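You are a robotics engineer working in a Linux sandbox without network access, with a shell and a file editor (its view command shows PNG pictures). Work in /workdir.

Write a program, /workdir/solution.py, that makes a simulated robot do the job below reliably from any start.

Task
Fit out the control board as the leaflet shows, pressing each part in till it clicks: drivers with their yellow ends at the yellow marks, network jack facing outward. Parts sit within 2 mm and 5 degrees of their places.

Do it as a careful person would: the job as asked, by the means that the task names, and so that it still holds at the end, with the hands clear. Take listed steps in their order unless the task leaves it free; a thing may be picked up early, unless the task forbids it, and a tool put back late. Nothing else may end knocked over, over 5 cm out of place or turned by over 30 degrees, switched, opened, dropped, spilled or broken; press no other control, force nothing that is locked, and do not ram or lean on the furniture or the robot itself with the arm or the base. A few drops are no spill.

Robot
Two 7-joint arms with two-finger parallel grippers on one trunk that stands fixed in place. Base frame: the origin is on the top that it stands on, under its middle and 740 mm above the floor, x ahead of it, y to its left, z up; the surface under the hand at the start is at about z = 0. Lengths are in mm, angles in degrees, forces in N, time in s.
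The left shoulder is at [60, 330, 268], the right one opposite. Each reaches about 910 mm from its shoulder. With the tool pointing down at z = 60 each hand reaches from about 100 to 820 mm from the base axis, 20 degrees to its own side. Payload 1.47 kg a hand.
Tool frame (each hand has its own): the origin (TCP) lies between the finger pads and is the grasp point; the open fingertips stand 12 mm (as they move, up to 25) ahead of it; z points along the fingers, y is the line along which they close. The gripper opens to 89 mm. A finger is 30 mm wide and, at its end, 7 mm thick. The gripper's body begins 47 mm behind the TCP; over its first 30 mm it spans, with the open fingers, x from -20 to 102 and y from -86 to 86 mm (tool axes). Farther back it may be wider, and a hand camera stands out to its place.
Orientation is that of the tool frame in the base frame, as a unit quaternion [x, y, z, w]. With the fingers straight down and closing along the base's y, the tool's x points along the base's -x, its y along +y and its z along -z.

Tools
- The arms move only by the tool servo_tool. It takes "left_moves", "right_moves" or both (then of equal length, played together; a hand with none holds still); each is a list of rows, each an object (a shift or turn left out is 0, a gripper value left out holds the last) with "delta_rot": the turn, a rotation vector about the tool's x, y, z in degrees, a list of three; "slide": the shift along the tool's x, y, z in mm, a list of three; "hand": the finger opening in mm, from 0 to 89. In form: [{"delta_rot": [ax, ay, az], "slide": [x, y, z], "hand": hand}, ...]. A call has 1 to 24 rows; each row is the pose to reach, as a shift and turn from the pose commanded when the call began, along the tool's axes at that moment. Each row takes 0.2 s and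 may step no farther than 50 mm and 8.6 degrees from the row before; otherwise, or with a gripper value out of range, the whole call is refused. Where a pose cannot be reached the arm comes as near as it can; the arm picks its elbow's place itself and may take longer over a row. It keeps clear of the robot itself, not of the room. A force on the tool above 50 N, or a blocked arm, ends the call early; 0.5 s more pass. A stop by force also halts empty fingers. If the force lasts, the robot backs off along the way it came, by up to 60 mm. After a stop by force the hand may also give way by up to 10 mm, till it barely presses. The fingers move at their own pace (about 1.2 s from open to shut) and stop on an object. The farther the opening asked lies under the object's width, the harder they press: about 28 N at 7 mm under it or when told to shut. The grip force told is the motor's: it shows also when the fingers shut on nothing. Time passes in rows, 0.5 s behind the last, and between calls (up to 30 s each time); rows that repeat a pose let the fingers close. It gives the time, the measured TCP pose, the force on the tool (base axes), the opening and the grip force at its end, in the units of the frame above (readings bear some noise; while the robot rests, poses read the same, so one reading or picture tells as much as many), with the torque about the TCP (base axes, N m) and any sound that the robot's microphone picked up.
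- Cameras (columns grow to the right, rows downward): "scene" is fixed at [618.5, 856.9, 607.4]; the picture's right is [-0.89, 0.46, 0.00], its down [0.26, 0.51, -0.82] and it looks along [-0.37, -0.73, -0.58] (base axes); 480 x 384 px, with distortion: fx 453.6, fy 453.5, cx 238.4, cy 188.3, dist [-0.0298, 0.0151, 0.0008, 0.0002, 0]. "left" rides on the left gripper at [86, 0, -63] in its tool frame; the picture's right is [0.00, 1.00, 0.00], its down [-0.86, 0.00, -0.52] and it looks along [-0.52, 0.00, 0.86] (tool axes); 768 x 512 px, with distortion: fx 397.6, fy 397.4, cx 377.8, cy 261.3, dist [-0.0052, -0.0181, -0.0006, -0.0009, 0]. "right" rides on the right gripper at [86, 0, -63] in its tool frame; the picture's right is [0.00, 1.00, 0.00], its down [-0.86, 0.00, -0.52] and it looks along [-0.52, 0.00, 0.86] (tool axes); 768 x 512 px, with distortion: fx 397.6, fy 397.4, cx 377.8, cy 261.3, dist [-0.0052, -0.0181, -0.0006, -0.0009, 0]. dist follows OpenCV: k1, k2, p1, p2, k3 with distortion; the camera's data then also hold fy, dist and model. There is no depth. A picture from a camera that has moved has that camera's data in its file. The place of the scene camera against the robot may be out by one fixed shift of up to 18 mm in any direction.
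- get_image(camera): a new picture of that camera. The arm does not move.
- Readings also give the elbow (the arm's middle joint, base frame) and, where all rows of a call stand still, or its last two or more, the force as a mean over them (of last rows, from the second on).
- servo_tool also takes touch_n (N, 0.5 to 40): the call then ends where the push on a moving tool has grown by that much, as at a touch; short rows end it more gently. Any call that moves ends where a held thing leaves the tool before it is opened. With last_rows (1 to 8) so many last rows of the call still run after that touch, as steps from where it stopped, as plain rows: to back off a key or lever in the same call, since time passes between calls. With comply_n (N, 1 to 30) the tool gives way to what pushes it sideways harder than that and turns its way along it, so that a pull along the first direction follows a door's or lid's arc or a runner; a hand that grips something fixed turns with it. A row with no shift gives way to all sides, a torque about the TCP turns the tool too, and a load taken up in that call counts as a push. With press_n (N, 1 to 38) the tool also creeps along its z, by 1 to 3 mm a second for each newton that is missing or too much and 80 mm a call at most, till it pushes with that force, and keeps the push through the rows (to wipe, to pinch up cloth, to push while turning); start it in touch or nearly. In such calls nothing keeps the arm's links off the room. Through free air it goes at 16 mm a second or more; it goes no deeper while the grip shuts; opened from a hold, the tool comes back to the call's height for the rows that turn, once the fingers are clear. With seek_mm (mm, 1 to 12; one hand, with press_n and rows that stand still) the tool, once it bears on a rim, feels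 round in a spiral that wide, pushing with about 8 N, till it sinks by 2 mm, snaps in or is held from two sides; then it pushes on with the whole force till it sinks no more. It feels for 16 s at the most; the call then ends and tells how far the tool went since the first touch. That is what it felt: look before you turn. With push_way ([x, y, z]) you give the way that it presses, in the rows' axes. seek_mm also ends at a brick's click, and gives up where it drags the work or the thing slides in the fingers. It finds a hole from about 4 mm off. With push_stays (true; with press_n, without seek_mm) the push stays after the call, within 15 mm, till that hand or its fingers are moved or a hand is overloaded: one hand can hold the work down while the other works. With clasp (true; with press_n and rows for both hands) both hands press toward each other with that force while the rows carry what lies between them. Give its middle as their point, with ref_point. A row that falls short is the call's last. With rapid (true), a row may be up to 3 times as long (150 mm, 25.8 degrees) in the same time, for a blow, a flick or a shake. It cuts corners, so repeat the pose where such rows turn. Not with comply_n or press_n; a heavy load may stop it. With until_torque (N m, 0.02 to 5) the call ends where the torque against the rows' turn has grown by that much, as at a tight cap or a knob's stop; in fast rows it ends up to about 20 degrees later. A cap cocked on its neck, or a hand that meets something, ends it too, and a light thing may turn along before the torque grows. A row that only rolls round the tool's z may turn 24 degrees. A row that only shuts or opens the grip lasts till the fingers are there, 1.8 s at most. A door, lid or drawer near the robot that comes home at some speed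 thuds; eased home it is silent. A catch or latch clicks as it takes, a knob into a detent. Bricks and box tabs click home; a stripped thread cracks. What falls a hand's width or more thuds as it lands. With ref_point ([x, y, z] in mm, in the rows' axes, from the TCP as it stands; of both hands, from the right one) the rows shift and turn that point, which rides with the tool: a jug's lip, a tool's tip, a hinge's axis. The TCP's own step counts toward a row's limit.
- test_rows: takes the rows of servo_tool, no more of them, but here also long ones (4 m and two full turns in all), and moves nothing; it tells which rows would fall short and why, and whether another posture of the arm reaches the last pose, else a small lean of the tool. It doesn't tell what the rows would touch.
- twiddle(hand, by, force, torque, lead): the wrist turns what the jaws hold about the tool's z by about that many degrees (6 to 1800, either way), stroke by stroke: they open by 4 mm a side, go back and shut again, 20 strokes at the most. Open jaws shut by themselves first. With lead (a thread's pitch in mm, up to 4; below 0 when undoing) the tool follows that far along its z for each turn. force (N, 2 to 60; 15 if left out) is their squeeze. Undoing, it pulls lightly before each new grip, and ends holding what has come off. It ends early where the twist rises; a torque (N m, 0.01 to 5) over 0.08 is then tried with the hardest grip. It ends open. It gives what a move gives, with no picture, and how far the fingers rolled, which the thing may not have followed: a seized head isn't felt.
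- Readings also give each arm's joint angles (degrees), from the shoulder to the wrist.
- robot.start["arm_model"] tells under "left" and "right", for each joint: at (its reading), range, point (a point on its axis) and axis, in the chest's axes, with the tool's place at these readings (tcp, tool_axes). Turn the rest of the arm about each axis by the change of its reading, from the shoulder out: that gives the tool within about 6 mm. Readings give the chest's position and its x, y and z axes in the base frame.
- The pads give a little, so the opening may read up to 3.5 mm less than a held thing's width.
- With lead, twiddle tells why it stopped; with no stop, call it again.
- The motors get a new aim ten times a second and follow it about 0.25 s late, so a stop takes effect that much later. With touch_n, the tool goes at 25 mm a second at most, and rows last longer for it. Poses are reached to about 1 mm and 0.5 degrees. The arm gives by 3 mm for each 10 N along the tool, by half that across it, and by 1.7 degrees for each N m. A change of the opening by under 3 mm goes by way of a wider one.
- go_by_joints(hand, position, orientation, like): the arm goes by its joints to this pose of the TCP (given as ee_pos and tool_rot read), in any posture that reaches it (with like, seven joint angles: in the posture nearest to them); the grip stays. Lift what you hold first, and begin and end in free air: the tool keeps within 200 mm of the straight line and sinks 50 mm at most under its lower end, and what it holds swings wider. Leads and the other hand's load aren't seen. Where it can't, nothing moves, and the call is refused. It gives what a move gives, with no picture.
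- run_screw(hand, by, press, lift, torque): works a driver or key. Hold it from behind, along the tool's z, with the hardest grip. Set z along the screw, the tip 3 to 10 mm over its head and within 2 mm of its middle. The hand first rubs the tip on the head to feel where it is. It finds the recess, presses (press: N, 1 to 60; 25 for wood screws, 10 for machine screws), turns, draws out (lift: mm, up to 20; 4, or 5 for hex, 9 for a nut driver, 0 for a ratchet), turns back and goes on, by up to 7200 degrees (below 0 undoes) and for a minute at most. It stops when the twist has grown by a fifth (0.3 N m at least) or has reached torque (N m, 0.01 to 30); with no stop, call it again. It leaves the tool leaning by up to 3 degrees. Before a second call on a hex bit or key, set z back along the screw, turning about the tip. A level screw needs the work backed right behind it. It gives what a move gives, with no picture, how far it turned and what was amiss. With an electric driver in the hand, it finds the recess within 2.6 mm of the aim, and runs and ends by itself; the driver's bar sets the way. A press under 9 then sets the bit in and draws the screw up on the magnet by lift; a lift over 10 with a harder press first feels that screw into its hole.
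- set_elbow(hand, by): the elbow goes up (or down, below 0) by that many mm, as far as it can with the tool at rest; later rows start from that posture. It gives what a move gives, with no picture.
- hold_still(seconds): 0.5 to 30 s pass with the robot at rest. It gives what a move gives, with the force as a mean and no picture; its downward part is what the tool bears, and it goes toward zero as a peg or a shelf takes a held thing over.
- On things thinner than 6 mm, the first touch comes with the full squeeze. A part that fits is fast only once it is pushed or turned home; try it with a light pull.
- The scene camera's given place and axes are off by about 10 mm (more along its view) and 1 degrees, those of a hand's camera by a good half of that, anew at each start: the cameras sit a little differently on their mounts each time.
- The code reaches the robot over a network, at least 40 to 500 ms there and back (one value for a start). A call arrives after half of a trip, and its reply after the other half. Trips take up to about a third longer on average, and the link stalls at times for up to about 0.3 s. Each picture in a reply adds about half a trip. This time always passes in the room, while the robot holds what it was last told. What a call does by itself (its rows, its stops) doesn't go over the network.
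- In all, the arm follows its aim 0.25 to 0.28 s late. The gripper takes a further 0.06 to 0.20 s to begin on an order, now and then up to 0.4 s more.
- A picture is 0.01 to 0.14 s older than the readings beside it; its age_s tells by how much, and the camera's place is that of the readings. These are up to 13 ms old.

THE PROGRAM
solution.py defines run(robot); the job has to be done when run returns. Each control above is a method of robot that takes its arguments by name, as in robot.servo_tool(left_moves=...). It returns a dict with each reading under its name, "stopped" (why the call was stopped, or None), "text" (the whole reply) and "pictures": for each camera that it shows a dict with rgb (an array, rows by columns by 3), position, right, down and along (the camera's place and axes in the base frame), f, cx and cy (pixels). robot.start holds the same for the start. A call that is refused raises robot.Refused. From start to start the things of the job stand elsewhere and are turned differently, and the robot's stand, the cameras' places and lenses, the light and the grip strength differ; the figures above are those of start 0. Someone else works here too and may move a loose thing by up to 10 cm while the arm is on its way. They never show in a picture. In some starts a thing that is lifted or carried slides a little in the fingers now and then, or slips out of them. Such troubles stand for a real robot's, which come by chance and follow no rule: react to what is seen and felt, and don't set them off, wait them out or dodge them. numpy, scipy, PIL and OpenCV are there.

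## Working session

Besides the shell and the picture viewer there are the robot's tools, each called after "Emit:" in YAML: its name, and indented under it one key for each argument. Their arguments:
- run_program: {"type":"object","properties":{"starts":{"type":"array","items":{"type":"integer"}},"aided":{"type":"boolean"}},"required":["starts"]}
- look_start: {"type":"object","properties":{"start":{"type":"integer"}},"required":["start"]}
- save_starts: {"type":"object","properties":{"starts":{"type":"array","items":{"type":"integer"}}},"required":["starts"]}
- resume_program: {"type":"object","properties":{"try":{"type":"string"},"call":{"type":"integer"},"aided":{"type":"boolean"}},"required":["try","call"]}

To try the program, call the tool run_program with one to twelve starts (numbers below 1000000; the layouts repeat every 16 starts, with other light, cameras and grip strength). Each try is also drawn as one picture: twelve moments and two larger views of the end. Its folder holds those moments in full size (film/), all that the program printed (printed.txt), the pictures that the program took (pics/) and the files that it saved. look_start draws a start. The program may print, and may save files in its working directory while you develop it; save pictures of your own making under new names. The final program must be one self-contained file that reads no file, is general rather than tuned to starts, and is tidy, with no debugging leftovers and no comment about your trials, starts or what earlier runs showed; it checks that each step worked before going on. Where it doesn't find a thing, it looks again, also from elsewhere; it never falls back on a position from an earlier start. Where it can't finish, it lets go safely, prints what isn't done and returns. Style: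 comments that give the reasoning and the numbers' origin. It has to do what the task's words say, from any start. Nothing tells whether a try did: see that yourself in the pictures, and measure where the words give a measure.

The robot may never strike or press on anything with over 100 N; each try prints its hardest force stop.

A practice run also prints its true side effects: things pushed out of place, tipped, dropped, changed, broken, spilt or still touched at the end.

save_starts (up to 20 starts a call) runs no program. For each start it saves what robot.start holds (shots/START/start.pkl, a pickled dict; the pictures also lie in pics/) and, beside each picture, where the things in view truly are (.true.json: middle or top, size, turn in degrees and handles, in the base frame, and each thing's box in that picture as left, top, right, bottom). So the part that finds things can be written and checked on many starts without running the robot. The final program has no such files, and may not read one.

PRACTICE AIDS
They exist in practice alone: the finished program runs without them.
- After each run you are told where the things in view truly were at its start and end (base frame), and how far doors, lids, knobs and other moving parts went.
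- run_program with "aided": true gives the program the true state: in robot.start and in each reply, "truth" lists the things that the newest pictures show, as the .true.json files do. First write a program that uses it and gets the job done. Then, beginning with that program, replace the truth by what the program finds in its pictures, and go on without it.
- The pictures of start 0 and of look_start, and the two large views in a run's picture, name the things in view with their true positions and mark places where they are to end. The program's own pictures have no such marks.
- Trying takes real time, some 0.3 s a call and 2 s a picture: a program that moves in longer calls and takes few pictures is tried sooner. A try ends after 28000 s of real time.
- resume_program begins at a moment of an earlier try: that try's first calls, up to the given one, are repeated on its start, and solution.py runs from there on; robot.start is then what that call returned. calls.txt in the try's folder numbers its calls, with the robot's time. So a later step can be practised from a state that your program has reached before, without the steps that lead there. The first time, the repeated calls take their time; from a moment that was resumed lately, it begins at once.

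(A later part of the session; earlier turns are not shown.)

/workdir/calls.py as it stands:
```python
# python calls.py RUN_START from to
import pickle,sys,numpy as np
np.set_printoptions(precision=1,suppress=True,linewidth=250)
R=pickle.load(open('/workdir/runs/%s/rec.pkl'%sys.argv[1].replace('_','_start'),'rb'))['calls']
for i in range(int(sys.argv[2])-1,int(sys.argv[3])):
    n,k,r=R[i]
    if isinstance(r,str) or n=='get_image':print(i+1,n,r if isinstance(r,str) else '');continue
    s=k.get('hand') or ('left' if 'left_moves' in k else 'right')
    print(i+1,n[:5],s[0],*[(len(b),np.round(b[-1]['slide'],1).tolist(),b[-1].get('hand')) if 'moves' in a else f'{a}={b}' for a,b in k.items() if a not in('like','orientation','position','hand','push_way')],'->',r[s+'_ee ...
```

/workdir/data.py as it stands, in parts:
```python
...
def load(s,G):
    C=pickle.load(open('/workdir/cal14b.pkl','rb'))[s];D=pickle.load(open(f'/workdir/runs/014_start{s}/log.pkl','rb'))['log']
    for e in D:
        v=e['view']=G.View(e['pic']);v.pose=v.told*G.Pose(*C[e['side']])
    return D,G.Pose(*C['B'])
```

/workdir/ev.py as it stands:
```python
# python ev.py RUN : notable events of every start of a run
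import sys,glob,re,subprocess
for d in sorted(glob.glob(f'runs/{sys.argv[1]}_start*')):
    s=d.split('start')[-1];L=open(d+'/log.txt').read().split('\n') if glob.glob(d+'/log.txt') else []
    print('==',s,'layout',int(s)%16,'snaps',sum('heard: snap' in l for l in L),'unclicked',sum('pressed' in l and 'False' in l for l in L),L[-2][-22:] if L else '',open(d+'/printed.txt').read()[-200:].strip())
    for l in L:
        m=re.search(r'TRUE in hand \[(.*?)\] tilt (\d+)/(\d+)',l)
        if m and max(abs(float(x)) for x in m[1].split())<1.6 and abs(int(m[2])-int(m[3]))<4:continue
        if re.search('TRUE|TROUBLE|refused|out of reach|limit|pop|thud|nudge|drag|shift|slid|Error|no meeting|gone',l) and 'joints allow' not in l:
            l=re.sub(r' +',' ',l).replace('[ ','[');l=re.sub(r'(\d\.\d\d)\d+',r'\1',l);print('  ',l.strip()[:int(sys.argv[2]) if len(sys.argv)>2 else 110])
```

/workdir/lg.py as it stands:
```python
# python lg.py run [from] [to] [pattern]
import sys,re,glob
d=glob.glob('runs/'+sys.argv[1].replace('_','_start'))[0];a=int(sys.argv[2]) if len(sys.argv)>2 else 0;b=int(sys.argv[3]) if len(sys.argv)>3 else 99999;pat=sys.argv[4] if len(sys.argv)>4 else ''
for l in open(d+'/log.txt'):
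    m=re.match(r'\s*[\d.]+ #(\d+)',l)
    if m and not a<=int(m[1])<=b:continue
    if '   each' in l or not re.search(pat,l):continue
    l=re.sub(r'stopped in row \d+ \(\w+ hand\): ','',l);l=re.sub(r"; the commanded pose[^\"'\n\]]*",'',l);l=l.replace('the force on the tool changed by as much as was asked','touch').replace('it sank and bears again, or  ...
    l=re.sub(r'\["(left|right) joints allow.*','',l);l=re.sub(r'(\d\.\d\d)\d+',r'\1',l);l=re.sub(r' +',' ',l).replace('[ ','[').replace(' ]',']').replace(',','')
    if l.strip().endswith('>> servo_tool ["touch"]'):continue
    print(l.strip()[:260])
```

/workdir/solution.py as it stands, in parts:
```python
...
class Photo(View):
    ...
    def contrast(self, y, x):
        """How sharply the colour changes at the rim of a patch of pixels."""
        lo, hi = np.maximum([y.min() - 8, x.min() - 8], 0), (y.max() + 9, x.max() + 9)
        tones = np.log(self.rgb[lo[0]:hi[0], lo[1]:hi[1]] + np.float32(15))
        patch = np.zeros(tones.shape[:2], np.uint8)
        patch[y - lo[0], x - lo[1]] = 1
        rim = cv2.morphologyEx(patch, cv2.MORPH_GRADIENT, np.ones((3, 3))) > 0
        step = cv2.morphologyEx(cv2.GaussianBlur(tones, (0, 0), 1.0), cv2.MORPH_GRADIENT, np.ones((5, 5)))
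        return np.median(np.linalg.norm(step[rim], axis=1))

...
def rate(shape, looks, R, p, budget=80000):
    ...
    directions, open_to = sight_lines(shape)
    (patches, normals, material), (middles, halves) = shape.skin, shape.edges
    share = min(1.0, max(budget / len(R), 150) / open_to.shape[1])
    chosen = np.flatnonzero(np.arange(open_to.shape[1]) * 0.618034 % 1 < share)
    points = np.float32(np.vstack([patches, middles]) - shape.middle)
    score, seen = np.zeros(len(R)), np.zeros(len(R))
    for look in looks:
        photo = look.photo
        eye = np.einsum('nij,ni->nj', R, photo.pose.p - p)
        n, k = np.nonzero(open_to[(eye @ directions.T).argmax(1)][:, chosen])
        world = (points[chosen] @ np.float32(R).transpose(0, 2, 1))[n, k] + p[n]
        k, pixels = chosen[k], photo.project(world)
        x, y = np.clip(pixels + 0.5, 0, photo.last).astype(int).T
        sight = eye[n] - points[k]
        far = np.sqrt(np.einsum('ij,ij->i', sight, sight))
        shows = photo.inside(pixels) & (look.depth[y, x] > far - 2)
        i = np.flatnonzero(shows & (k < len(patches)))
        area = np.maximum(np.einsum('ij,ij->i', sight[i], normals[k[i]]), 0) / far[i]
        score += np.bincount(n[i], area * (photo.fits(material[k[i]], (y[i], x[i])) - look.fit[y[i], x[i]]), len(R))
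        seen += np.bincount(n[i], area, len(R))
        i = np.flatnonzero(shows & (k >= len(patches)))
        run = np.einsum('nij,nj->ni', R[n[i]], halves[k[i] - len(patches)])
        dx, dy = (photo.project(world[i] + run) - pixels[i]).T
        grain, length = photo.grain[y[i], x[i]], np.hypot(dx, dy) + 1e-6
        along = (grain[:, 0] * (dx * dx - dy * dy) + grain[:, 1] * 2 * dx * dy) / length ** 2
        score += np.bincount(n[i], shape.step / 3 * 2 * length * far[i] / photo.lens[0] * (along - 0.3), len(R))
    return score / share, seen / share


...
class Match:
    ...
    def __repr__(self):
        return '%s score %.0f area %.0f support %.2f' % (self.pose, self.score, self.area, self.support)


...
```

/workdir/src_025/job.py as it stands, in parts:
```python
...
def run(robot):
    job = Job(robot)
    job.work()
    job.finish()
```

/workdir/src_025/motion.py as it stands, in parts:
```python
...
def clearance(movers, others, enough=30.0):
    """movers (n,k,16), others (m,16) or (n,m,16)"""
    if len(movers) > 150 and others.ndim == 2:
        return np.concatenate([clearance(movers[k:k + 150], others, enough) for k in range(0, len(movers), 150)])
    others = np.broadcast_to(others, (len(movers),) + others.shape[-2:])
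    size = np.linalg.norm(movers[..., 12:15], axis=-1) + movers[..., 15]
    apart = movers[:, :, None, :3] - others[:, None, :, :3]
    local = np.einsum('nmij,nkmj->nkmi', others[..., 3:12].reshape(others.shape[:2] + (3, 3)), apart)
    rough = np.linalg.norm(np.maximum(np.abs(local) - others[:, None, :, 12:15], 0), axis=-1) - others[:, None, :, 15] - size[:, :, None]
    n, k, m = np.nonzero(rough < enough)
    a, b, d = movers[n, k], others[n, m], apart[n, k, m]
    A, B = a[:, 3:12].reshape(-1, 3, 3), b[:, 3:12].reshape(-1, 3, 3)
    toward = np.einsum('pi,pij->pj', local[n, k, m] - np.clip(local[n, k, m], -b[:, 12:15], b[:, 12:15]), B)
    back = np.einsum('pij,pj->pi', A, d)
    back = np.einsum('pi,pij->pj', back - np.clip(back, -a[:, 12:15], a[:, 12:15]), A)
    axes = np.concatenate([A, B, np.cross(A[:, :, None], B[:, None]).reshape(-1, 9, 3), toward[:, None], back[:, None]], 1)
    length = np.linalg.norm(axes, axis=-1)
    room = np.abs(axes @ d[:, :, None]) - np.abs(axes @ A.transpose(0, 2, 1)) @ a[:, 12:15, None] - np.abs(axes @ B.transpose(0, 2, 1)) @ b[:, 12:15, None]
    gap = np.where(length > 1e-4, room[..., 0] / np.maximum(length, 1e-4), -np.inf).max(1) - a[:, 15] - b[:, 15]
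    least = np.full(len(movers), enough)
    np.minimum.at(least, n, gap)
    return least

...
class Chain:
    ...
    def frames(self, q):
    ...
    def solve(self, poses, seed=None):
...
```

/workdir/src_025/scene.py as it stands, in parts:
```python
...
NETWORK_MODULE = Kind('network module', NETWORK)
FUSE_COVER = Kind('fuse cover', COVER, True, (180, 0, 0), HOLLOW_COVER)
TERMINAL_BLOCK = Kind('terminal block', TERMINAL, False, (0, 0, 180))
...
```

```bash
cd /workdir && python calls.py 025_21 55 66; python lg.py 025_21 50 70; python ev.py 025 130 | head -90
```

```text
55 servo r (2, [-0.1, 0.5, -0.1], None) touch_n=8 -> [266.7, 205.8, 46.7] F [-0.1, -0.3, -0.2] 14.7 [  69   33    0  102    0   45 -135] 
56 servo r (2, [0.2, -0.2, 0.6], None) touch_n=8 -> [265.5, 204.8, 45.7] F [-0.3, 0.0, -0.8] 14.7 [  69   33    0  103    0   44 -134] 
57 servo r (2, [-0.7, 0.1, -0.1], None) touch_n=8 -> [266.6, 206.1, 45.8] F [0.1, -0.8, -0.3] 14.7 [  69   33    0  103    0   44 -135] 
58 servo r (2, [0.0, 0.0, 0.0], 0.0) -> [266.7, 205.8, 45.5] F [0.0, -0.5, -0.3] 5.1 [  69   33    0  103    0   44 -135] 
59 servo r (9, [11.6, 11.0, -0.0], None) touch_n=14 -> [261.4, 208.2, 45.3] F [10.2, -3.9, 0.1] 5.1 [  70   33   -1  103   -1   44 -133] 
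60 servo r (7, [8.1, 6.4, -0.6], None) touch_n=14 -> [242.6, 213.9, 46.8] F [0.0, -0.3, -0.7] 5.1 [  72   33   -1  102    2   45 -134] 
61 servo r (2, [0.0, 0.0, 0.0], 14.7) -> [242.5, 213.9, 46.6] F [0.3, 0.4, -1.1] 14.7 [  72   33   -1  102    2   45 -134] 
62 servo r (2, [0.0, 0.0, -55.0], None) -> [243.2, 212.5, 100.8] F [0.5, 0.3, -0.3] 14.7 [  71   28    0  101    1   51 -134] 
63 go_by r -> [303.9, 95.8, 108.4] F [0.2, 0.6, 0.4] 14.7 [  65   13   -5  122    2   45 -121] 
64 get_image 
65 go_by r -> [319.4, 106.7, 108.1] F [-1.0, -0.8, 0.1] 14.7 [ 59  16   1 118   0  47 -16] 
66 get_image 
102.5 #50 confirm red fuse [0.11 -0.03 0.34 -0.08 -1.18 1.01] off 0.23 score 123 area 99 support 0.73
115.4 #58 closed right 5.1 4.7 [-0.39 0. 0.03] [0. -0.5 -0.3]
123.4 #62 TROUBLE the right hand did not arrive: out of reach
129.1 #66 identify [316.01 95.71 9.17] blue fuse [314.9 71.8 20.] [-76.6 -88. -2.1] score 220 area 567 support 0.14
129.1 #66 plan blue fuse (10.5 'r c4.6 w4.7 a27 b4.2 lev7.1 sp2 tilt0 tcp[0. 20.1 37.7] q[74. 22. 0. 121. 0. 37. -80.] [-18. 18. 0.]' 'r c6.0 w4.7 a27 b4.2 lev7.1 sp5 tilt0 tcp[0. 20.1 37.7] q[64. 32. 0. 102. 0. 45. 109.] ')
129.1 #66 drag blue fuse r c4.0 w4.7 a17 b3.3 lev7.7 sp3 tilt7 tcp[0. 18.5 39.7] q[72. 21. 0. 122. 12. 37. -92.] [-18. 18. 0.] [-6. 6. 0.]
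135.3 #68 confirm blue fuse [0.15 0.18 0.31 -0.57 -1.02 -0.77] off 0.29 score 74 area 100 support 0.62
== 16 layout 0 snaps 10 unclicked 0 325 END cpu 57 mem 215 
   226.2 #134 TROUBLE the network module is no longer where it was
   526.4 #315 TRUE in hand [-0.34 0.65 1.72] tilt 0/0 yaw -135/-135
== 20 layout 4 snaps 10 unclicked 0 489 END cpu 78 mem 224 
   325.5 #188 nudge blue fuse ['r c-1.6 w0.0 a0 b0.0 lev0.0 sp0 tilt35 tcp[-23.8 -9. 21.1] q[83. 29. 0. 114. 5. 72. 95.] [10. 39. -0.
   374.8 #215 refused it found no way there; nothing moved [31.9 135.3 119.2] [-172.6 -38.6 176.6] [-5. 6. -5. -13. 45. 26. -291.]
   415.6 #239 refused it found no way there; nothing moved [271.6 289.8 220.4] [135.1 0. 180. ] [-131. -21. -8. 3. 15. -28. 262.]
   415.6 #240 refused it found no way there; nothing moved [123.3 188.9 195. ] [-62.7 19.3 -164. ] [-66. -10. -4. 2. 8. -14. 131.]
   462.8 #268 >> servo_tool ["right hand out of reach, approached as far as the arm can: row 1 (row 1: the arm would meet the robot's
   463.8 #269 >> servo_tool ["right hand out of reach, approached as far as the arm can: row 1 (row 1: the arm would meet the robot's
   463.8 #269 TROUBLE the right hand did not arrive: out of reach
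   470.6 #274 shift red fuse r c2.8 w19.0 a24 b2.5 lev0.8 sp5 tilt15 tcp[-26.5 0. 16.3] q[78. 38. 0. 103. -3. 24. 6.] r c0.8 w19.0 a2
   480.0 #278 >> servo_tool ["right hand out of reach, approached as far as the arm can: row 1 (row 1: the arm would meet the robot's
   481.0 #279 >> servo_tool ["right hand out of reach, approached as far as the arm can: row 1 (row 1: the arm would meet the robot's
   481.0 #279 TROUBLE the right hand did not arrive: out of reach
   488.1 #284 shift red fuse r c4.1 w19.0 a45 b3.9 lev0.1 sp5 tilt0 tcp[-23.7 0. 10.3] q[78. 45. 0. 87. 0. 49. 4.] r c0.0 w19.0 a45 b
   496.8 #287 >> servo_tool ["right hand out of reach, approached as far as the arm can: row 2 (row 2: the arm would meet the robot's
   497.8 #288 >> servo_tool ["right hand out of reach, approached as far as the arm can: row 1 (row 1: the arm would meet the robot's
   504.9 #294 >> servo_tool ["right hand out of reach, approached as far as the arm can: row 1 (row 1: the arm would meet the robot's
   505.9 #295 >> servo_tool ["right hand out of reach, approached as far as the arm can: row 1 (row 1: the arm would meet the robot's
   505.9 #295 TROUBLE the right hand did not arrive: out of reach
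   512.5 #300 shift red fuse l c4.2 w19.0 a15 b2.5 lev0.8 sp5 tilt45 tcp[26.9 0. 9.5] q[63. -7. 0. 172. -35. 57. 167.] l c1.5 w19.0 a
   540.2 #316 refused it found no way there; nothing moved [121.4 70.2 74.3] [150. -45. -180.] [-7. 31. 1. -34. 50. 5. -325.]
   540.2 #317 refused it found no way there; nothing moved [146.6 194.8 75.9] [-66.6 41.4 -178.9] [-3. 16. 0. -17. 25. 2. -162.]
   546.0 #320 refused it found no way there; nothing moved [121.4 70.2 74.3] [150. -45. -180.] [-2. 16. -0. -17. 25. 2. -162.]
   551.4 #323 TRUE in hand [11.83 5.27 77.15] tilt 88/88 yaw -10/-30
   758.5 #444 TRUE in hand [-1.36 -0.3 3.08] tilt 3/0 yaw -135/-135
== 21 layout 5 snaps 10 unclicked 0 444 END cpu 89 mem 217 
   94.8 #48 shift red fuse r c1.4 w4.7 a86 b6.2 lev2.6 sp5 tilt0 tcp[0. -10.8 37.8] q[69. 33. 0. 103. -0. 44. -134.] [-15. 5. 0.] r c
   123.4 #62 TROUBLE the right hand did not arrive: out of reach
   129.1 #66 drag blue fuse r c4.0 w4.7 a17 b3.3 lev7.7 sp3 tilt7 tcp[0. 18.5 39.7] q[72. 21. 0. 122. 12. 37. -92.] [-18. 18. 0.] [-6
   152.5 #78 slid [7.3 -4.6 2. ] 5.2
   169.0 #87 TROUBLE something has changed next to the blue driver
   273.4 #143 TROUBLE the blue driver is no longer where it was
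   353.2 #187 gone terminal block [337.24 105.74 6.31] 0.13
   447.0 #236 shift blue fuse l c1.6 w19.0 a49 b9.0 lev0.1 sp5 tilt7 tcp[-7.1 0. 34.4] q[36. 13. 0. 140. 8. 33. -156.] l c3.1 w19.0 a
   457.9 #240 TROUBLE the blue fuse is no longer where it was
   483.3 #252 TROUBLE something has changed next to the blue fuse
   506.8 #263 slid [0.5 0.4 0.2] 5.2
   526.2 #274 shift red fuse r c2.3 w19.0 a45 b3.7 lev0.3 sp5 tilt0 tcp[23.2 0. 22.8] q[72. 38. 0. 97. 0. 44. 138.] r c0.0 w19.0 a45 
   593.1 #309 no meeting the right arm finds no clear way [121.08 -9.82 0. 164.28 -37.51 69.03 162. ] [68.06 30.76 0. 100.42 30.83 75
   736.4 #385 no meeting the right arm finds no clear way [74.67 20.8 0. 117.27 36.12 68.28 131.18] [133.5 -1.4 0. 152.47 -27.68 75.8
== 22 layout 6 snaps 10 unclicked 0 334 END cpu 52 mem 217 
   206.2 #129 TRUE in hand [-0.3 -0.24 2.47] tilt 3/0 yaw -135/-135
   272.1 #170 slid [-0.2 0.8 -1.3] 19.4
   277.4 #174 TRUE in hand [0.09 -0.16 -0.1 ] tilt 5/0 yaw 45/45
   289.7 #183 shift red fuse l c2.0 w19.0 a45 b3.9 lev0.1 sp5 tilt0 tcp[-23.3 0. 21.3] q[1. -12. 0. 171. 0. 21. -16.] l c0.0 w19.0 a4
   494.8 #322 TRUE in hand [0.51 0.12 2.05] tilt 0/0 yaw -135/-135
== 23 layout 7 snaps 10 unclicked 0 369 END cpu 73 mem 216 
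   56.1 #35 drag red fuse l c4.5 w4.7 a38 b1.7 lev0.0 sp5 tilt0 tcp[0. 4.9 42.2] q[40. -12. 0. 164. 0. 27. 113.] [64. 77. 0.] [52.47 
   86.9 #50 slid [-4.7 -5.5 -1.6] 5.3
   121.0 #71 TROUBLE the left hand did not arrive: stopped (left hand): the held thing left the tool; the commanded pose is now the m
   223.3 #133 refused it found no way there; nothing moved [311.4 158.3 101.4] [135. -0. 180.] [-1. -25. -4. 27. -53. -63. -186.]
   228.7 #136 TRUE in hand [1.24 0.56 2.03] tilt 2/0 yaw -135/-135
   272.1 #161 TRUE in hand [0.8 0.11 1.67] tilt 2/0 yaw -135/-135
   361.2 #220 slid [0. 0.2 -0.1] 5.3
   401.3 #243 slid [0.5 0.7 0.2] 5.5
   541.4 #334 TROUBLE the right hand did not arrive: stopped (right hand): the held thing left the tool; the commanded pose is now th
== 25 layout 9 snaps 10 unclicked 1 400 END cpu 63 mem 215 
   171.1 #78 TROUBLE the left hand did not arrive: stopped (left hand): the held thing left the tool; the commanded pose is now the m
   212.9 #101 refused it found no way there; nothing moved [552.6 256.9 71.1] [-117.4 -62.4 -178.8] [-8. 67. -4. -79. 42. 60. -311.]
   432.7 #217 slid [-0.4 0.7 -0.2] 5.1
   440.1 #221 TRUE in hand [0.83 -0.44 -0.3 ] tilt 6/0 yaw 45/-135
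   453.8 #228 TRUE in hand [-0.09 0.14 -2.5 ] tilt 1/0 yaw 45/-135
   650.2 #332 shift terminal block l c2.8 w12.8 a52 b7.0 lev4.7 sp5 tilt45 tcp[25.8 -0. 29. ] q[67. 25. 0. 124. 28. 71. -160.] l c1.6
== 28 layout 12 snaps 10 unclicked 0 338 END cpu 57 mem 224 
   208.8 #124 TROUBLE something has changed next to the red driver
   398.5 #246 slid [0.2 -0.4 -0.6] 5.3
== 31 layout 15 snaps 10 unclicked 0 340 END cpu 58 mem 224 
   166.7 #90 TROUBLE the fingers missed the blue driver
   400.3 #238 slid [0.2 0.6 -0.9] 19.0
```

```bash
cd /workdir && python - <<'E'
import pickle,glob,re,collections
C=collections.Counter()
for d in glob.glob('runs/02[05]_start*/rec.pkl'):
    for n,k,r in pickle.load(open(d,'rb'))['calls']:
        if isinstance(r,str):C[('REFUSED',n,r[:100])]+=1;continue
        if n=='get_image':continue
        for l in r['text'].split('\n'):
            if l and not l.startswith(('left_','right_','time','chest','stops so','left joints allow','right joints allow')):
                C[(n,bool(r['stopped']),re.sub(r'-?[\d.]+','#',l).replace('left hand','X hand').replace('right hand','X hand')[:330])]+=1
for k,v in C.most_common():print(v,k)
E
python - <<'E'
import pickle
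R=pickle.load(open('/workdir/runs/025_start21/rec.pkl','rb'))['calls']
print(R[58][2]['text']); print(R[59][2]['text'])
E
```

```text
146 ('servo_tool', True, 'stopped in row # (X hand): it sank and bears again, or is held from two sides; the commanded pose is now the measured one')
145 ('servo_tool', True, 'heard: snap')
111 ('servo_tool', True, 'the left tool went since the first touch: [#, #, #]')
35 ('servo_tool', True, 'the right tool went since the first touch: [#, #, #]')
16 ('servo_tool', True, 'stopped in row # (X hand): the held thing left the tool; the commanded pose is now the measured one')
10 ('servo_tool', True, "stopped in row # (X hand): the force on the tool changed by as much as was asked; the commanded pose now lies on the row's line, as far along as the tool got")
9 ('REFUSED', 'go_by_joints', 'it found no way there; nothing moved')
8 ('servo_tool', False, "X hand out of reach, approached as far as the arm can: row # (row #: the arm would meet the robot's body; short by # mm and # degrees)")
5 ('go_by_joints', True, 'stopped (X hand): the held thing left the tool; the commanded pose is now the measured one')
1 ('servo_tool', True, 'stopped in row # (X hand): the force on the tool passed its limit at # N (the readings are from after the stop); the commanded pose is now the measured one')
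1 ('servo_tool', False, 'X hand out of reach, approached as far as the arm can: row # (row #: the arm would meet the other arm; short by # mm and # degrees)')
time: 118.1
left_ee_pos: [330.2, 716.0, 391.5]
left_tool_rot: [0.887, 0.463, 0.0, 0.002]
left_ft_force: [-0.1, 0.5, -0.8]
left_wrist_torque: [-0.01, -0.02, 0.0]
left_grip_width: 30.0
left_grasp_force: 0.1
left_joint angles: [39.3, -9.8, -86.6, 89.8, -9.5, 90.8, 7.7]
left_elbow: [56.7, 401.7, 555.9]
right_ee_pos: [261.4, 208.2, 45.3]
right_tool_rot: [-0.198, 0.98, -0.003, 0.005]
right_ft_force: [10.2, -3.9, 0.1]
right_wrist_torque: [-0.08, -0.29, -0.1]
right_grip_width: 5.1
right_grasp_force: 26.5
right_joint angles: [70.2, 33.3, -0.6, 102.6, -0.6, 44.2, -132.7]
right_elbow: [131.8, -138.2, 485.0]
right joints allow a turn about the tool's z of: [340.0, -70.0]
chest position: [0.0, -0.1, 268.1]
chest axes: [[1.0, 0.0, 0.0], [0.0, 1.0, 0.0], [0.0, 0.0, 1.0]]
time: 120.6
left_ee_pos: [330.1, 716.0, 391.5]
left_tool_rot: [0.886, 0.463, 0.001, 0.002]
left_ft_force: [-0.4, 0.1, 0.1]
left_wrist_torque: [-0.01, 0.02, 0.0]
left_grip_width: 30.0
left_grasp_force: 0.1
left_joint angles: [39.3, -9.8, -86.6, 89.8, -9.5, 90.8, 7.7]
left_elbow: [56.7, 401.7, 555.9]
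right_ee_pos: [242.6, 213.9, 46.8]
right_tool_rot: [-0.21, 0.978, 0.002, -0.009]
right_ft_force: [0.0, -0.3, -0.7]
right_wrist_torque: [0.0, 0.0, 0.0]
right_grip_width: 5.1
right_grasp_force: 26.6
right_joint angles: [71.7, 33.2, -0.6, 102.5, 1.8, 44.7, -134.4]
right_elbow: [125.4, -135.1, 482.6]
right joints allow a turn about the tool's z of: [340.0, -70.0]
chest position: [0.0, -0.1, 268.1]
chest axes: [[1.0, 0.0, 0.0], [0.0, 1.0, 0.0], [0.0, 0.0, 1.0]]
```

```bash
cd /workdir && cat replay.py; ls runs/025_start16 | head; ls runs/025_start16/pics | head -5; df -h /workdir | tail -1; free -m
```

```text
# python replay.py runs/018_start0 : feeds the recorded replies to the present code in src
import sys;sys.path[:0]=['/workdir/src','/workdir']
from dev import *
class End(BaseException):pass
class Replay:
    class Refused(Exception):pass
    def __init__(s,d,stop=None):
        s.d=d;import glob;s.files=sorted(glob.glob(d+'/pics/*.png'),key=lambda f:int(f.split('/')[-1].split('_')[0]))[3:];s.k=0;s.truth=None;R=pickle.load(open(d+'/rec.pkl','rb'));s.calls=R['calls'];s.n=0;s.t=0;s.start=s.fill(R['start'],0);s.stop=stop or len(s.calls)
    def fill(s,r,n):
        r=dict(r);P={}
        for k,v in r['pictures'].items():
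            if n:f=s.files[s.k];s.k+=1;assert k in f
            else:f=f'{s.d}/pics/000_{k}.png'
            P[k]=dict(v,rgb=cv2.imread(f)[...,::-1].copy());s.file=f
        r['pictures']=P;return r
    def __getattr__(s,name):
        def call(**k):
            if s.n>=s.stop:raise End('end')
            m,kk,r=s.calls[s.n]
            if m!=name or set(k)!=set(kk):raise End(f'diverged at {s.n}: {name} {list(k)} for {m} {list(kk)}')
            s.n+=1
            if isinstance(r,str):raise s.Refused(r)
            s.t=r.get('time',s.t);s.truth=r.get('truth') if name=='get_image' else s.truth;return s.fill(r,s.n)
        return call
def replay(d,stop=None,quiet=0):
    import job;R=Replay(d,stop);job.log.sink=lambda *a:R.n>=quiet and print('%6.1f #%d'%(R.t,R.n),*a);J=job.Job(R)
    try:J.work()
    except End as e:print(e)
    return J
if __name__=='__main__':replay(sys.argv[1],quiet=int(sys.argv[2]) if len(sys.argv)>2 else 0)
calls.txt
film
film.png
log.txt
pics
printed.txt
rec.pkl
solution.py
000_left.json
000_left.png
000_right.json
000_right.png
000_scene.json
/dev/vda        252G  3.7G   78G   5% /
               total        used        free      shared  buff/cache   available
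Mem:            3984         309        3738          13         121        3674
Swap:              0           0           0
```

```bash
cd /workdir && rm -f src/ex2.py && cat > src/g.py <<'E'
"""Fits out the control board as its leaflet shows.

The hand cameras find the board and are calibrated on it. Loose parts show up as patches of colour, and each is
located by fitting a box model to two close photos. A planner chooses a hand and a grasp with room for the fingers
both where the part lies and in its seat; a part that lies badly is passed from hand to hand or moved to a better
place first. Each part is pressed in till it clicks and is then looked at. After any trouble the hands are freed,
the part is sought again and the step is repeated.

Lengths are in mm, forces in N and angles in degrees; only joint angles (q) are in radians.
"""
from collections import Counter, namedtuple
from contextlib import contextmanager
from functools import cache, cached_property
from itertools import islice, product, takewhile

import cv2
import numpy as np
from scipy.sparse.csgraph import dijkstra
from scipy.spatial import ConvexHull
from scipy.spatial.transform import Rotation


# ---------------------------------------------------------------------------------------------------------------------
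# Geometry
# ---------------------------------------------------------------------------------------------------------------------

UP = np.array([0.0, 0.0, 1.0])
NOTHING = np.zeros((0, 16))


def unit(v):
    v = np.asarray(v, float)
    return v / np.linalg.norm(v, axis=-1, keepdims=True)


def apart(a, b):
    """Distance as seen from above."""
    return np.linalg.norm((a - b)[..., :2], axis=-1)


def turn(vector):
    return Rotation.from_rotvec(vector, degrees=True).as_matrix()


def yaws(angles):
    return turn(np.asarray(angles)[:, None] * UP)


class Pose:
    """A place p with axes R. Multiplying chains poses; calling one maps points from its frame to the outer one."""

    def __init__(self, p=(0, 0, 0), R=np.eye(3)):
        self.p, self.R = np.array(p, float), np.array(R, float)

    def __mul__(self, other):
        return Pose(self.p + self.R @ other.p, self.R @ other.R)

    def __call__(self, points):
        return np.asarray(points, float) @ self.R.T + self.p

    def inv(self):
        return Pose(-self.R.T @ self.p, self.R.T)

    def moved(self, change):
        """After a shift (3 numbers), or a shift and a turn about its own origin (6), both in the outer axes."""
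        return Pose(self.p + change[:3], turn(change[3:]) @ self.R if len(change) > 3 else self.R)

    def since(self, other):
        """The change that moves the other pose to this one."""
        return np.r_[self.p - other.p, Rotation.from_matrix(self.R @ other.R.T).as_rotvec(degrees=True)]


HALF_TURN = Pose(R=turn([0, 0, 180]))


# Everything is modelled by solids: boxes grown by a radius. A solid is a row of 16 numbers: its middle (3), its axes
# (9), its half sizes (3) and the radius.

def block(x0, x1, y0, y1, z0, z1, radius=0.0):
    lo, hi = np.array([x0, y0, z0], float), np.array([x1, y1, z1], float)
    return np.r_[(lo + hi) / 2, np.eye(3).ravel(), np.abs(hi - lo) / 2, radius]


def rod(a, b, radius):
    a, b = np.asarray(a, float), np.asarray(b, float)
    return np.r_[(a + b) / 2, np.linalg.svd([b - a])[2].ravel(), np.linalg.norm(b - a) / 2, 0, 0, radius]


def carried(solids, R, p):
    """The solids in one frame, or in each of a stack of frames."""
    solids = np.asarray(solids, float).reshape(-1, 16)
    Rt = np.swapaxes(R, -1, -2)
    out = np.empty(Rt.shape[:-2] + solids.shape)
    out[..., :3] = solids[:, :3] @ Rt + np.asarray(p)[..., None, :]
    out[..., 3:12] = (solids[:, 3:12].reshape(-1, 3) @ Rt).reshape(out.shape[:-1] + (9,))
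    out[..., 12:] = solids[:, 12:]
    return out


def placed(solids, pose):
    return carried(solids, pose.R, pose.p)


def shifted(solids, shifts):
    """A copy of the solids for each shift."""
    return solids + np.pad(shifts, ((0, 0), (0, 13)))[:, None]


def tops(solids):
    return solids[:, 2] + (np.abs(solids[:, 5:12:3]) * solids[:, 12:15]).sum(1) + solids[:, 15]


def clearance(movers, others, enough=30.0):
    """For each set of movers its least gap to the others (one set for all, or one each), up to `enough`.

    The gap is the widest one along the axes that can separate two boxes, so it is never too large. It is negative
    where solids overlap.
    """
    if len(movers) > 150 and others.ndim == 2:  # in portions, to spare memory
        return np.concatenate([clearance(movers[k:k + 150], others, enough) for k in range(0, len(movers), 150)])
    others = np.broadcast_to(others, (len(movers),) + others.shape[-2:])
    # A ball round each mover weeds out the pairs that are far apart.
    size = np.linalg.norm(movers[..., 12:15], axis=-1) + movers[..., 15]
    offset = movers[:, :, None, :3] - others[:, None, :, :3]
    local = np.einsum('nmij,nkmj->nkmi', others[..., 3:12].reshape(others.shape[:2] + (3, 3)), offset)
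    rough = np.linalg.norm(np.maximum(np.abs(local) - others[:, None, :, 12:15], 0), axis=-1)
    n, k, m = np.nonzero(rough - others[:, None, :, 15] - size[:, :, None] < enough)
    a, b, d = movers[n, k], others[n, m], offset[n, k, m]
    A, B = a[:, 3:12].reshape(-1, 3, 3), b[:, 3:12].reshape(-1, 3, 3)
    # Face normals and crossed edges, and for the rounded corners the lines from each box to the other's middle.
    toward = np.einsum('pi,pij->pj', local[n, k, m] - np.clip(local[n, k, m], -b[:, 12:15], b[:, 12:15]), B)
    back = np.einsum('pij,pj->pi', A, d)
    back = np.einsum('pi,pij->pj', back - np.clip(back, -a[:, 12:15], a[:, 12:15]), A)
    crossed = np.cross(A[:, :, None], B[:, None]).reshape(-1, 9, 3)
    axes = np.concatenate([A, B, crossed, toward[:, None], back[:, None]], 1)
    length = np.linalg.norm(axes, axis=-1)
    room = (np.abs(axes @ d[:, :, None]) - np.abs(axes @ A.transpose(0, 2, 1)) @ a[:, 12:15, None]
            - np.abs(axes @ B.transpose(0, 2, 1)) @ b[:, 12:15, None])
    gap = np.where(length > 1e-4, room[..., 0] / np.maximum(length, 1e-4), -np.inf).max(1) - a[:, 15] - b[:, 15]
    least = np.full(len(movers), enough)
    np.minimum.at(least, n, gap)
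    return least


def cast(solids, origin, rays):
    """For each ray the distance to the first solid that it meets, that solid (or -1) and the axis of its face."""
    depth, which, face = np.full(len(rays), np.inf), np.full(len(rays), -1), np.zeros(len(rays), int)
    if not len(rays):
        return depth, which, face
    # A solid is tried only against the rays within the cone round it.
    to, half = solids[:, :3] - origin, solids[:, 12:15] + solids[:, 15:]
    far, size = np.linalg.norm(to, axis=1), np.linalg.norm(half, axis=1)
    cone = np.where(far > size, np.arcsin(np.minimum(size / far, 1)), np.pi)
    middle = unit(rays.sum(0))
    spread = np.arccos(np.clip((rays @ middle).min(), -1, 1))
    for k in np.flatnonzero(np.arccos(np.clip(to @ middle / far, -1, 1)) <= cone + spread):
        i = np.flatnonzero(rays @ to[k] >= far[k] * np.cos(cone[k]))
        axes = solids[k, 3:12].reshape(3, 3)
        pace = 1 / (axes @ rays[i].T + 1e-12)
        mid, reach = (axes @ to[k])[:, None] * pace, half[k, :, None] * np.abs(pace)
        enter = mid - reach
        near = enter.max(0)
        hit = (near < (mid + reach).min(0)) & (near > 0) & (near < depth[i])
        i = i[hit]
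        depth[i], which[i], face[i] = near[hit], k, enter[:, hit].argmax(0)
    return depth, which, face


def hidden(points, eye, solids):
    return cast(solids, eye, unit(points - eye))[0] < np.linalg.norm(points - eye, axis=1) - 2


def undistort(lens, pixels):
    """The pixels' rays in the camera's axes."""
    fx, fy, cx, cy, *dist = lens
    matrix = np.array([[fx, 0, cx], [0, fy, cy], [0, 0, 1]])
    flat = cv2.undistortPoints(np.asarray(pixels, float).reshape(-1, 1, 2), matrix, np.array(dist, float))
    return unit(np.c_[flat[:, 0], np.ones(len(flat))])


class View:
    """A picture and its camera, which sits off its told pose by `mount`."""

    def __init__(self, picture, mount=Pose()):
        self.rgb = picture['rgb']
        self.lens = (picture['f'], picture.get('fy', picture['f']), picture['cx'], picture['cy'],
                     *picture.get('dist', [0] * 5))
        axes = np.array([picture['right'], picture['down'], picture['along']]).T
        self.told = Pose(picture['position'], Rotation.from_matrix(axes).as_matrix())
        self.pose = self.told * mount
        self.last = np.array(self.rgb.shape[1::-1]) - 1

    def project(self, points):
        fx, fy, cx, cy, k1, k2, p1, p2, k3 = self.lens
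        local = (np.asarray(points) - self.pose.p) @ self.pose.R
        z = np.maximum(local[..., 2], 1e-3)
        x, y = local[..., 0] / z, local[..., 1] / z
        r = np.minimum(x * x + y * y, 2.0)  # beyond the picture's corners the polynomial would fold back
        gain = 1 + r * (k1 + r * (k2 + r * k3)) + 2 * (p1 * y + p2 * x)
        return np.stack([(x * gain + p2 * r) * fx + cx, (y * gain + p1 * r) * fy + cy], -1)

    def rays(self, pixels):
        return undistort(self.lens, pixels) @ self.pose.R.T

    def on_level(self, pixels, z):
        rays = self.rays(pixels)
        return self.pose.p + rays * ((z - self.pose.p[2]) / rays[:, 2])[:, None]

    def inside(self, pixels, margin=0):
        return ((pixels > margin) & (pixels < self.last - margin)).all(-1)
#DEV


def log(*a):
    log.sink(*a)
log.sink=print
Pose.__repr__=lambda self:'%s %s' % (np.round(self.p, 1), np.round(Rotation.from_matrix(self.R).as_euler('ZYX', degrees=True), 1))
E
cat > src/models.py <<'E'
from g import *

# ---------------------------------------------------------------------------------------------------------------------
# The things of the job. Their sizes are measured from close photos, to about 0.3 mm for the parts and sockets.
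# ---------------------------------------------------------------------------------------------------------------------

MATERIALS = (UNKNOWN, TABLE, PCB, PLATE, BLACK, RACK, SHINY, MIRROR,
             PAPER, SMOKE, YELLOW, GREEN, NAVY, BLUE, SKY, RED) = range(16)


def box(material, x, y, width, length, z0, z1, sharp=True):
    """A piece of a shape; `sharp` tells whether its edges show well enough to be fitted."""
    return material, sharp, block(x - width / 2, x + width / 2, y - length / 2, y + length / 2, z0, z1)


class Shape:
    """A thing made of boxes; `step` is the spacing of the samples by which it is compared with photos."""

    def __init__(self, boxes, step):
        self.material, self.sharp, self.solids = (np.array(column) for column in zip(*boxes))
        self.step = step
        self.lo, self.hi = self.solids[:, :3] - self.solids[:, 12:15], self.solids[:, :3] + self.solids[:, 12:15]
        self.corners = np.concatenate([np.where(pick, self.hi, self.lo) for pick in product((0, 1), repeat=3)])
        self.bulk = block(*np.c_[self.lo.min(0), self.hi.max(0)].ravel())
        self.middle, self.radius = self.bulk[:3], np.linalg.norm(self.bulk[12:15])

    @staticmethod
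    def spaced(lo, hi, step):
        """The middles and the length of equal pieces about a step long."""
        n = max(1, round((hi - lo) / step))
        return lo + (np.arange(n) + 0.5) * (hi - lo) / n, (hi - lo) / n

    @cached_property
    def edges(self):
        """Pieces of the edges: their middles and half their run."""
        middles, halves = [], []
        for lo, hi in zip(self.lo[self.sharp], self.hi[self.sharp]):
            for axis in np.flatnonzero(hi - lo > 2):
                places, length = self.spaced(lo[axis], hi[axis], self.step)
                for place, pick in product(places, product((0, 1), repeat=2)):
                    middles.append(np.where(np.insert(pick, axis, 0), hi, lo))
                    middles[-1][axis] = place
                    halves.append(np.eye(3)[axis] * length / 2)
        # Where two boxes share an edge, to within half a millimetre, it counts once.
        _, first = np.unique(np.round(np.array(middles) * 2.1), axis=0, return_index=True)
        return np.array(middles)[first], np.array(halves)[first]

    @cached_property
    def skin(self):
        """Patches of the outer surface: their middles, their normals (as long as their area) and their materials."""
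        patches = []
        for lo, hi, material in zip(self.lo, self.hi, self.material):
            for axis, side in product(range(3), (-1, 1)):
                (first, a), (second, b) = (self.spaced(lo[k], hi[k], 0.7 * self.step) for k in range(3) if k != axis)
                level = (hi if side > 0 else lo)[axis] + 0.02 * side
                patches += [(*np.insert(place, axis, level), *np.eye(3)[axis] * side * a * b, material)
                            for place in product(first, second) if a * b > 0.5]
        patches = np.array(patches)
        buried = ((patches[:, None, :3] > self.lo) & (patches[:, None, :3] < self.hi)).all(2).any(1)
        patches = patches[~buried & (patches[:, 6] != UNKNOWN)]
        return patches[:, :3], patches[:, 3:6], patches[:, 6].astype(int)


# A part's origin is under its middle, at the tips of its pins, and in its seat its axes are the board's. The end
# that the task speaks of (a driver's yellow end, the jack's mouth, a terminal's wire holes) faces -y.

def driver(colour):
    """Circuit board, yellow end, heat sink with five fins, and two headers with their pins."""
    return Shape([box(SHINY, 0, 0, 15.3, 20.4, 8.5, 10), box(YELLOW, 0, -7.85, 13.9, 4.3, 10, 14),
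                  box(colour, 0, 2.65, 14, 14.1, 10, 11.5, False)]
                 + [box(colour, x, 2.65, 1.2, 14.1, 10, 21.7) for x in np.linspace(-6.4, 6.4, 5)]
                 + [box(BLACK, x, 0, 2.5, 20.4, 6, 8.5, False) for x in (-6.35, 6.35)]
                 + [box(UNKNOWN, x, 0, 0.7, 18.4, 0, 6, False) for x in (-6.35, 6.35)], 3.5)


def fuse(colour):
    """Body, head and two blades."""
    return Shape([box(colour, 0, 0, 4, 18.4, 6.7, 17), box(colour, 0, 0, 4.7, 19, 17, 19)]
                 + [box(SHINY, 0, y, 0.8, 5.2, 0, 6.7) for y in (-4.65, 4.65)], 2.6)


# Circuit board, jack (whose walls mirror their surroundings), and two headers with their pins.
NETWORK = Shape([box(NAVY, 0, 0, 24, 26, 8.5, 10), box(MIRROR, 0, -2.5, 15.7, 20.9, 10, 23.1, False),
                 box(SHINY, 0, -2.5, 15.7, 20.9, 23.1, 23.4)]
                + [box(BLACK, x, 0, 2.5, 15.3, 6, 8.5, False) for x in (-10, 10)]
                + [box(UNKNOWN, x, 0, 0.7, 13.4, 0, 6, False) for x in (-10, 10)], 3.5)
# Body, plug, two wire holes and two screws.
TERMINAL = Shape([box(GREEN, 0, 0, 15.8, 12.7, 7.8, 21.6), box(GREEN, 0, -0.2, 14.4, 7, 0, 7.8)]
                 + [box(BLACK, x, -6, 4, 0.8, 10.6, 15.4) for x in (-3.8, 3.8)]
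                 + [box(SHINY, x, 1, 3.8, 3.8, 21, 21.9) for x in (-3.8, 3.8)], 3)
# The cover is found as a plain box; its roof and walls tell which side is up.
COVER = Shape([box(SMOKE, 0, 0, 35.6, 27.5, 0, 25.7)], 4.5)
HOLLOW_COVER = Shape([box(SMOKE, 0, 0, 35.6, 27.5, 24.2, 25.7)]
                     + [box(SMOKE, x, 0, 1.5, 27.5, 0, 25.7) for x in (-17.05, 17.05)]
                     + [box(SMOKE, 0, y, 35.6, 1.5, 0, 25.7) for y in (-13, 13)], 4.5)

# The board's origin is the middle of its PCB's top, this high over the bench; +y points to the row of drivers.
PCB_TOP = 15.6
BOARD = Shape([box(PCB, 0, 0, 175.6, 103.7, -1.6, 0), box(PLATE, 0, 0, 204, 116, -PCB_TOP, -8.4),
               box(BLACK, -58, -27.9, 30.7, 22.8, 0, 9.1),  # fuse holder
               box(BLACK, -8, -25.9, 25.5, 18, 0, 8.4),  # network socket
               box(BLACK, 65, 0, 14.2, 14.2, 0, 0.45)]  # processor
              + [box(GREEN, x, -34, 19.8, 11.9, 0, 8.9) for x in (34, 64)]  # terminal sockets
              + [box(SHINY, x, y, 8, 8, 0, 10.5, False) for x in (62, 74) for y in (20, 33)]  # capacitors
              + [box(SHINY, x, y, 6, 6, 0, 2.5, False) for x in (-83, 83) for y in (-47, 47)]  # the PCB's screws
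              + [box(SHINY, x, y, 7, 7, -8.4, -6, False) for x in (-95, 95) for y in (-48, 48)]  # the plate's screws
              + [piece for x in (-57, -27, 3, 33) for piece in (  # driver sockets, yellow marks and motor plugs
                  box(BLACK, x, 23.9, 17.9, 24, 0, 8.3), box(YELLOW, x, 9.6, 18.1, 4.1, 0, 0.1),
                  box(SHINY, x, 46.15, 12.5, 4.8, 0, 6.6))], 6)

# The leaflet (an A3 sheet) leans on an easel; it and the rack for the parts are only to be kept clear of.
SHEET = Shape([box(PAPER, 0, 0.5, 420, 1, 0, 297)], 24)
LEANING = Pose([0, -96, 5.4], turn([-29.6, 0, 0]))
EASEL = np.array([block(-211, 211, -97, 97, 0, 5), block(-211, 211, -40, 97, 0, 90), block(-211, 211, 10, 97, 0, 180)])
PARTS_RACK = Shape([box(RACK, 0, 0, 91.6, 95.6, 0, 12.8)], 12)
# The bench and the wall behind it, from the point under the board, which is screwed to the bench.
BENCH, WALL = block(-560, 900, -370, 400, -100, 0), block(-900, 900, 400, 500, 0, 1500)
# The robot's middle post with its foot, in the base frame.
TRUNK = np.array([block(-15, 15, -15, 15, -30, 8, 36), block(-45, 42, -32, 32, 38, 88),
                  block(-105, 70, -28, 28, 86, 105), rod((-15, 0, 102), (-150, 0, 780), 25)])


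class Kind:
    """A sort of part. `either_way`: it fits half a turn round as well. `twin`: a turn after which it looks almost
    the same but would not fit; `inner` is then the shape that tells the two apart."""

    def __init__(self, name, shape, either_way=False, twin=None, inner=None):
        self.name, self.shape, self.inner = name, shape, inner or shape
        self.turns = [Pose(), HALF_TURN] if either_way else [Pose()]
        self.twin = twin and Pose(shape.middle, turn(twin)) * Pose(-shape.middle)


BLUE_DRIVER, RED_DRIVER = Kind('blue driver', driver(BLUE)), Kind('red driver', driver(RED))
BLUE_FUSE, RED_FUSE = Kind('blue fuse', fuse(SKY), either_way=True), Kind('red fuse', fuse(RED), either_way=True)
NETWORK_MODULE = Kind('network module', NETWORK)
FUSE_COVER = Kind('fuse cover', COVER, either_way=True, twin=(180, 0, 0), inner=HOLLOW_COVER)
TERMINAL_BLOCK = Kind('terminal block', TERMINAL, twin=(0, 0, 180))

# The leaflet's steps in their order, each with its part's seat in the board's frame: the middle of the socket, and
# the height of the pins' tips once they are home.
STEPS = [(BLUE_DRIVER, (-57, 24, 2.4)), (BLUE_DRIVER, (-27, 24, 2.4)), (BLUE_DRIVER, (3, 24, 2.4)),
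         (RED_DRIVER, (33, 24, 2.4)), (NETWORK_MODULE, (-8, -26, 2.4)),
         (BLUE_FUSE, (-48, -28, 2.9)), (RED_FUSE, (-68, -28, 2.9)), (FUSE_COVER, (-58, -28, 0)),
         (TERMINAL_BLOCK, (34, -34, 1.4)), (TERMINAL_BLOCK, (64, -34, 1.4))]
E
cat > src/edges.py <<'E'
from models import *

# ---------------------------------------------------------------------------------------------------------------------
# Fitting a shape's edges to photos: this gives the last tenths of a millimetre.
# ---------------------------------------------------------------------------------------------------------------------


def visible_edges(view, shape, pose, others):
    """The pieces of edge that should show: not hidden, and with something different on their two sides."""
    middles, halves = shape.edges
    points = pose(middles)
    pixels = view.project(points)
    along = view.project(pose(middles + halves)) - pixels
    length = np.linalg.norm(along, axis=1)
    which = np.flatnonzero(view.inside(pixels, 6) & (length > 0.7))
    if not len(which):
        return which
    # One ray at the edge and one just under a pixel to either side; depths count from the edge.
    solids = np.vstack([placed(shape.solids, pose), others])
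    material = np.r_[shape.material, np.full(len(others) + 1, -1)]
    sight, aside = points[which] - view.pose.p, 0.8 * along[which, ::-1] * [1, -1] / length[which, None]
    rays = np.vstack([unit(sight), view.rays(pixels[which] + aside), view.rays(pixels[which] - aside)])
    depth, solid, face = (a.reshape(3, -1) for a in cast(solids, view.pose.p, rays))
    depth = np.minimum(depth - np.linalg.norm(sight, axis=1), 100)
    differ = (material[solid[1]] != material[solid[2]]) | (face[1] != face[2]) | (np.abs(depth[1] - depth[2]) > 2.5)
    return which[differ & (depth[0] > -0.3) & (depth.min(0) > -6)]


def nearest_edges(view, points, ends, reach):
    """Looks across each piece of edge, up to `reach` pixels, for a step in colour.

    Returns how many pixels the piece moves across itself for a mm along each axis, and the step's offset and height.
    """
    pixels = view.project(points)
    along = view.project(ends) - pixels
    across = unit(along[:, ::-1] * [1, -1])
    # Five lines across each piece are averaged against the grain of the picture.
    steps = np.arange(-reach - 1, reach + 1.01, 0.5)
    grid = (pixels[:, None, None] + steps[:, None, None] * across[:, None, None]
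            + np.linspace(-0.7, 0.7, 5)[:, None] * along[:, None, None])
    profile = cv2.remap(view.tones, grid.reshape(len(points), -1, 2).astype(np.float32), None, cv2.INTER_CUBIC,
                        borderMode=cv2.BORDER_REPLICATE).reshape(len(points), len(steps), 5, 3).mean(2)
    slope = np.linalg.norm(profile[:, 2:] - profile[:, :-2], axis=2)
    # Of the peaks above the grain (2.5 levels) a near and strong one wins; a parabola places it between the samples.
    before, peak, after = slope[:, :-2], slope[:, 1:-1], slope[:, 2:]
    offset = steps[2:-2] + 0.25 * (before - after) / np.minimum(before - 2 * peak + after, -1e-6)
    merit = np.sqrt(peak) * np.exp(-0.5 * (steps[2:-2] / (0.6 * reach)) ** 2)
    merit = merit * ((peak >= before) & (peak >= after) & (peak > 2.5))
    best = np.arange(len(points)), merit.argmax(1)
    found = merit[best] > 0
    shift = np.stack([((view.project(points + 0.01 * e) - pixels) * across).sum(1) / 0.01 for e in np.eye(3)], 1)
    return shift, np.where(found, offset[best], 0), np.where(found, peak[best], 0)


def fit_edges(shape, pose, looks, slack, reaches):
    """Robust least squares with an ever shorter reach.

    `slack` is how far the pose may be off: six spreads, or their information matrix. Returns the pose, the share of
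    the edges that lie within 0.7 pixels of a step, and the fit's information matrix.
    """
    prior = np.diag(1 / np.square(slack)) if np.ndim(slack) == 1 else slack
    first, (middles, halves) = pose, shape.edges
    for reach in reaches:
        rows = []
        for look in looks:
            seen = visible_edges(look.photo, shape, pose, look.solids)
            if len(seen):
                points = pose(middles[seen])
                shift, offset, strength = nearest_edges(look.photo, points, pose(middles[seen] + halves[seen]), reach)
                rows.append(np.c_[shift, np.radians(np.cross(points - pose.p, shift)), offset, strength])
        if not rows:
            return first, 0.0, np.zeros((6, 6))
        rows = np.vstack(rows)
        J, offset, strength, step = rows[:, :6], rows[:, 6], rows[:, 7], np.zeros(6)
        for scale in np.geomspace(reach, reach / 4, 6):  # faint steps and those far off the fit count less and less
            weight = np.minimum(strength / 20, 1) / (1 + ((offset - J @ step) / scale) ** 2) ** 2 / (scale + 0.3) ** 2
            information = J.T @ (J * weight[:, None])
            step = np.linalg.solve(information + prior, J.T @ (weight * offset) - prior @ pose.since(first))
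        pose = pose.moved(step)
    return pose, np.mean((np.abs(offset - J @ step) < 0.7) & (strength > 4)), information
E
cat > src/vision.py <<'E'
from edges import *

# ---------------------------------------------------------------------------------------------------------------------
# Colours, and the search for a shape's pose
# ---------------------------------------------------------------------------------------------------------------------

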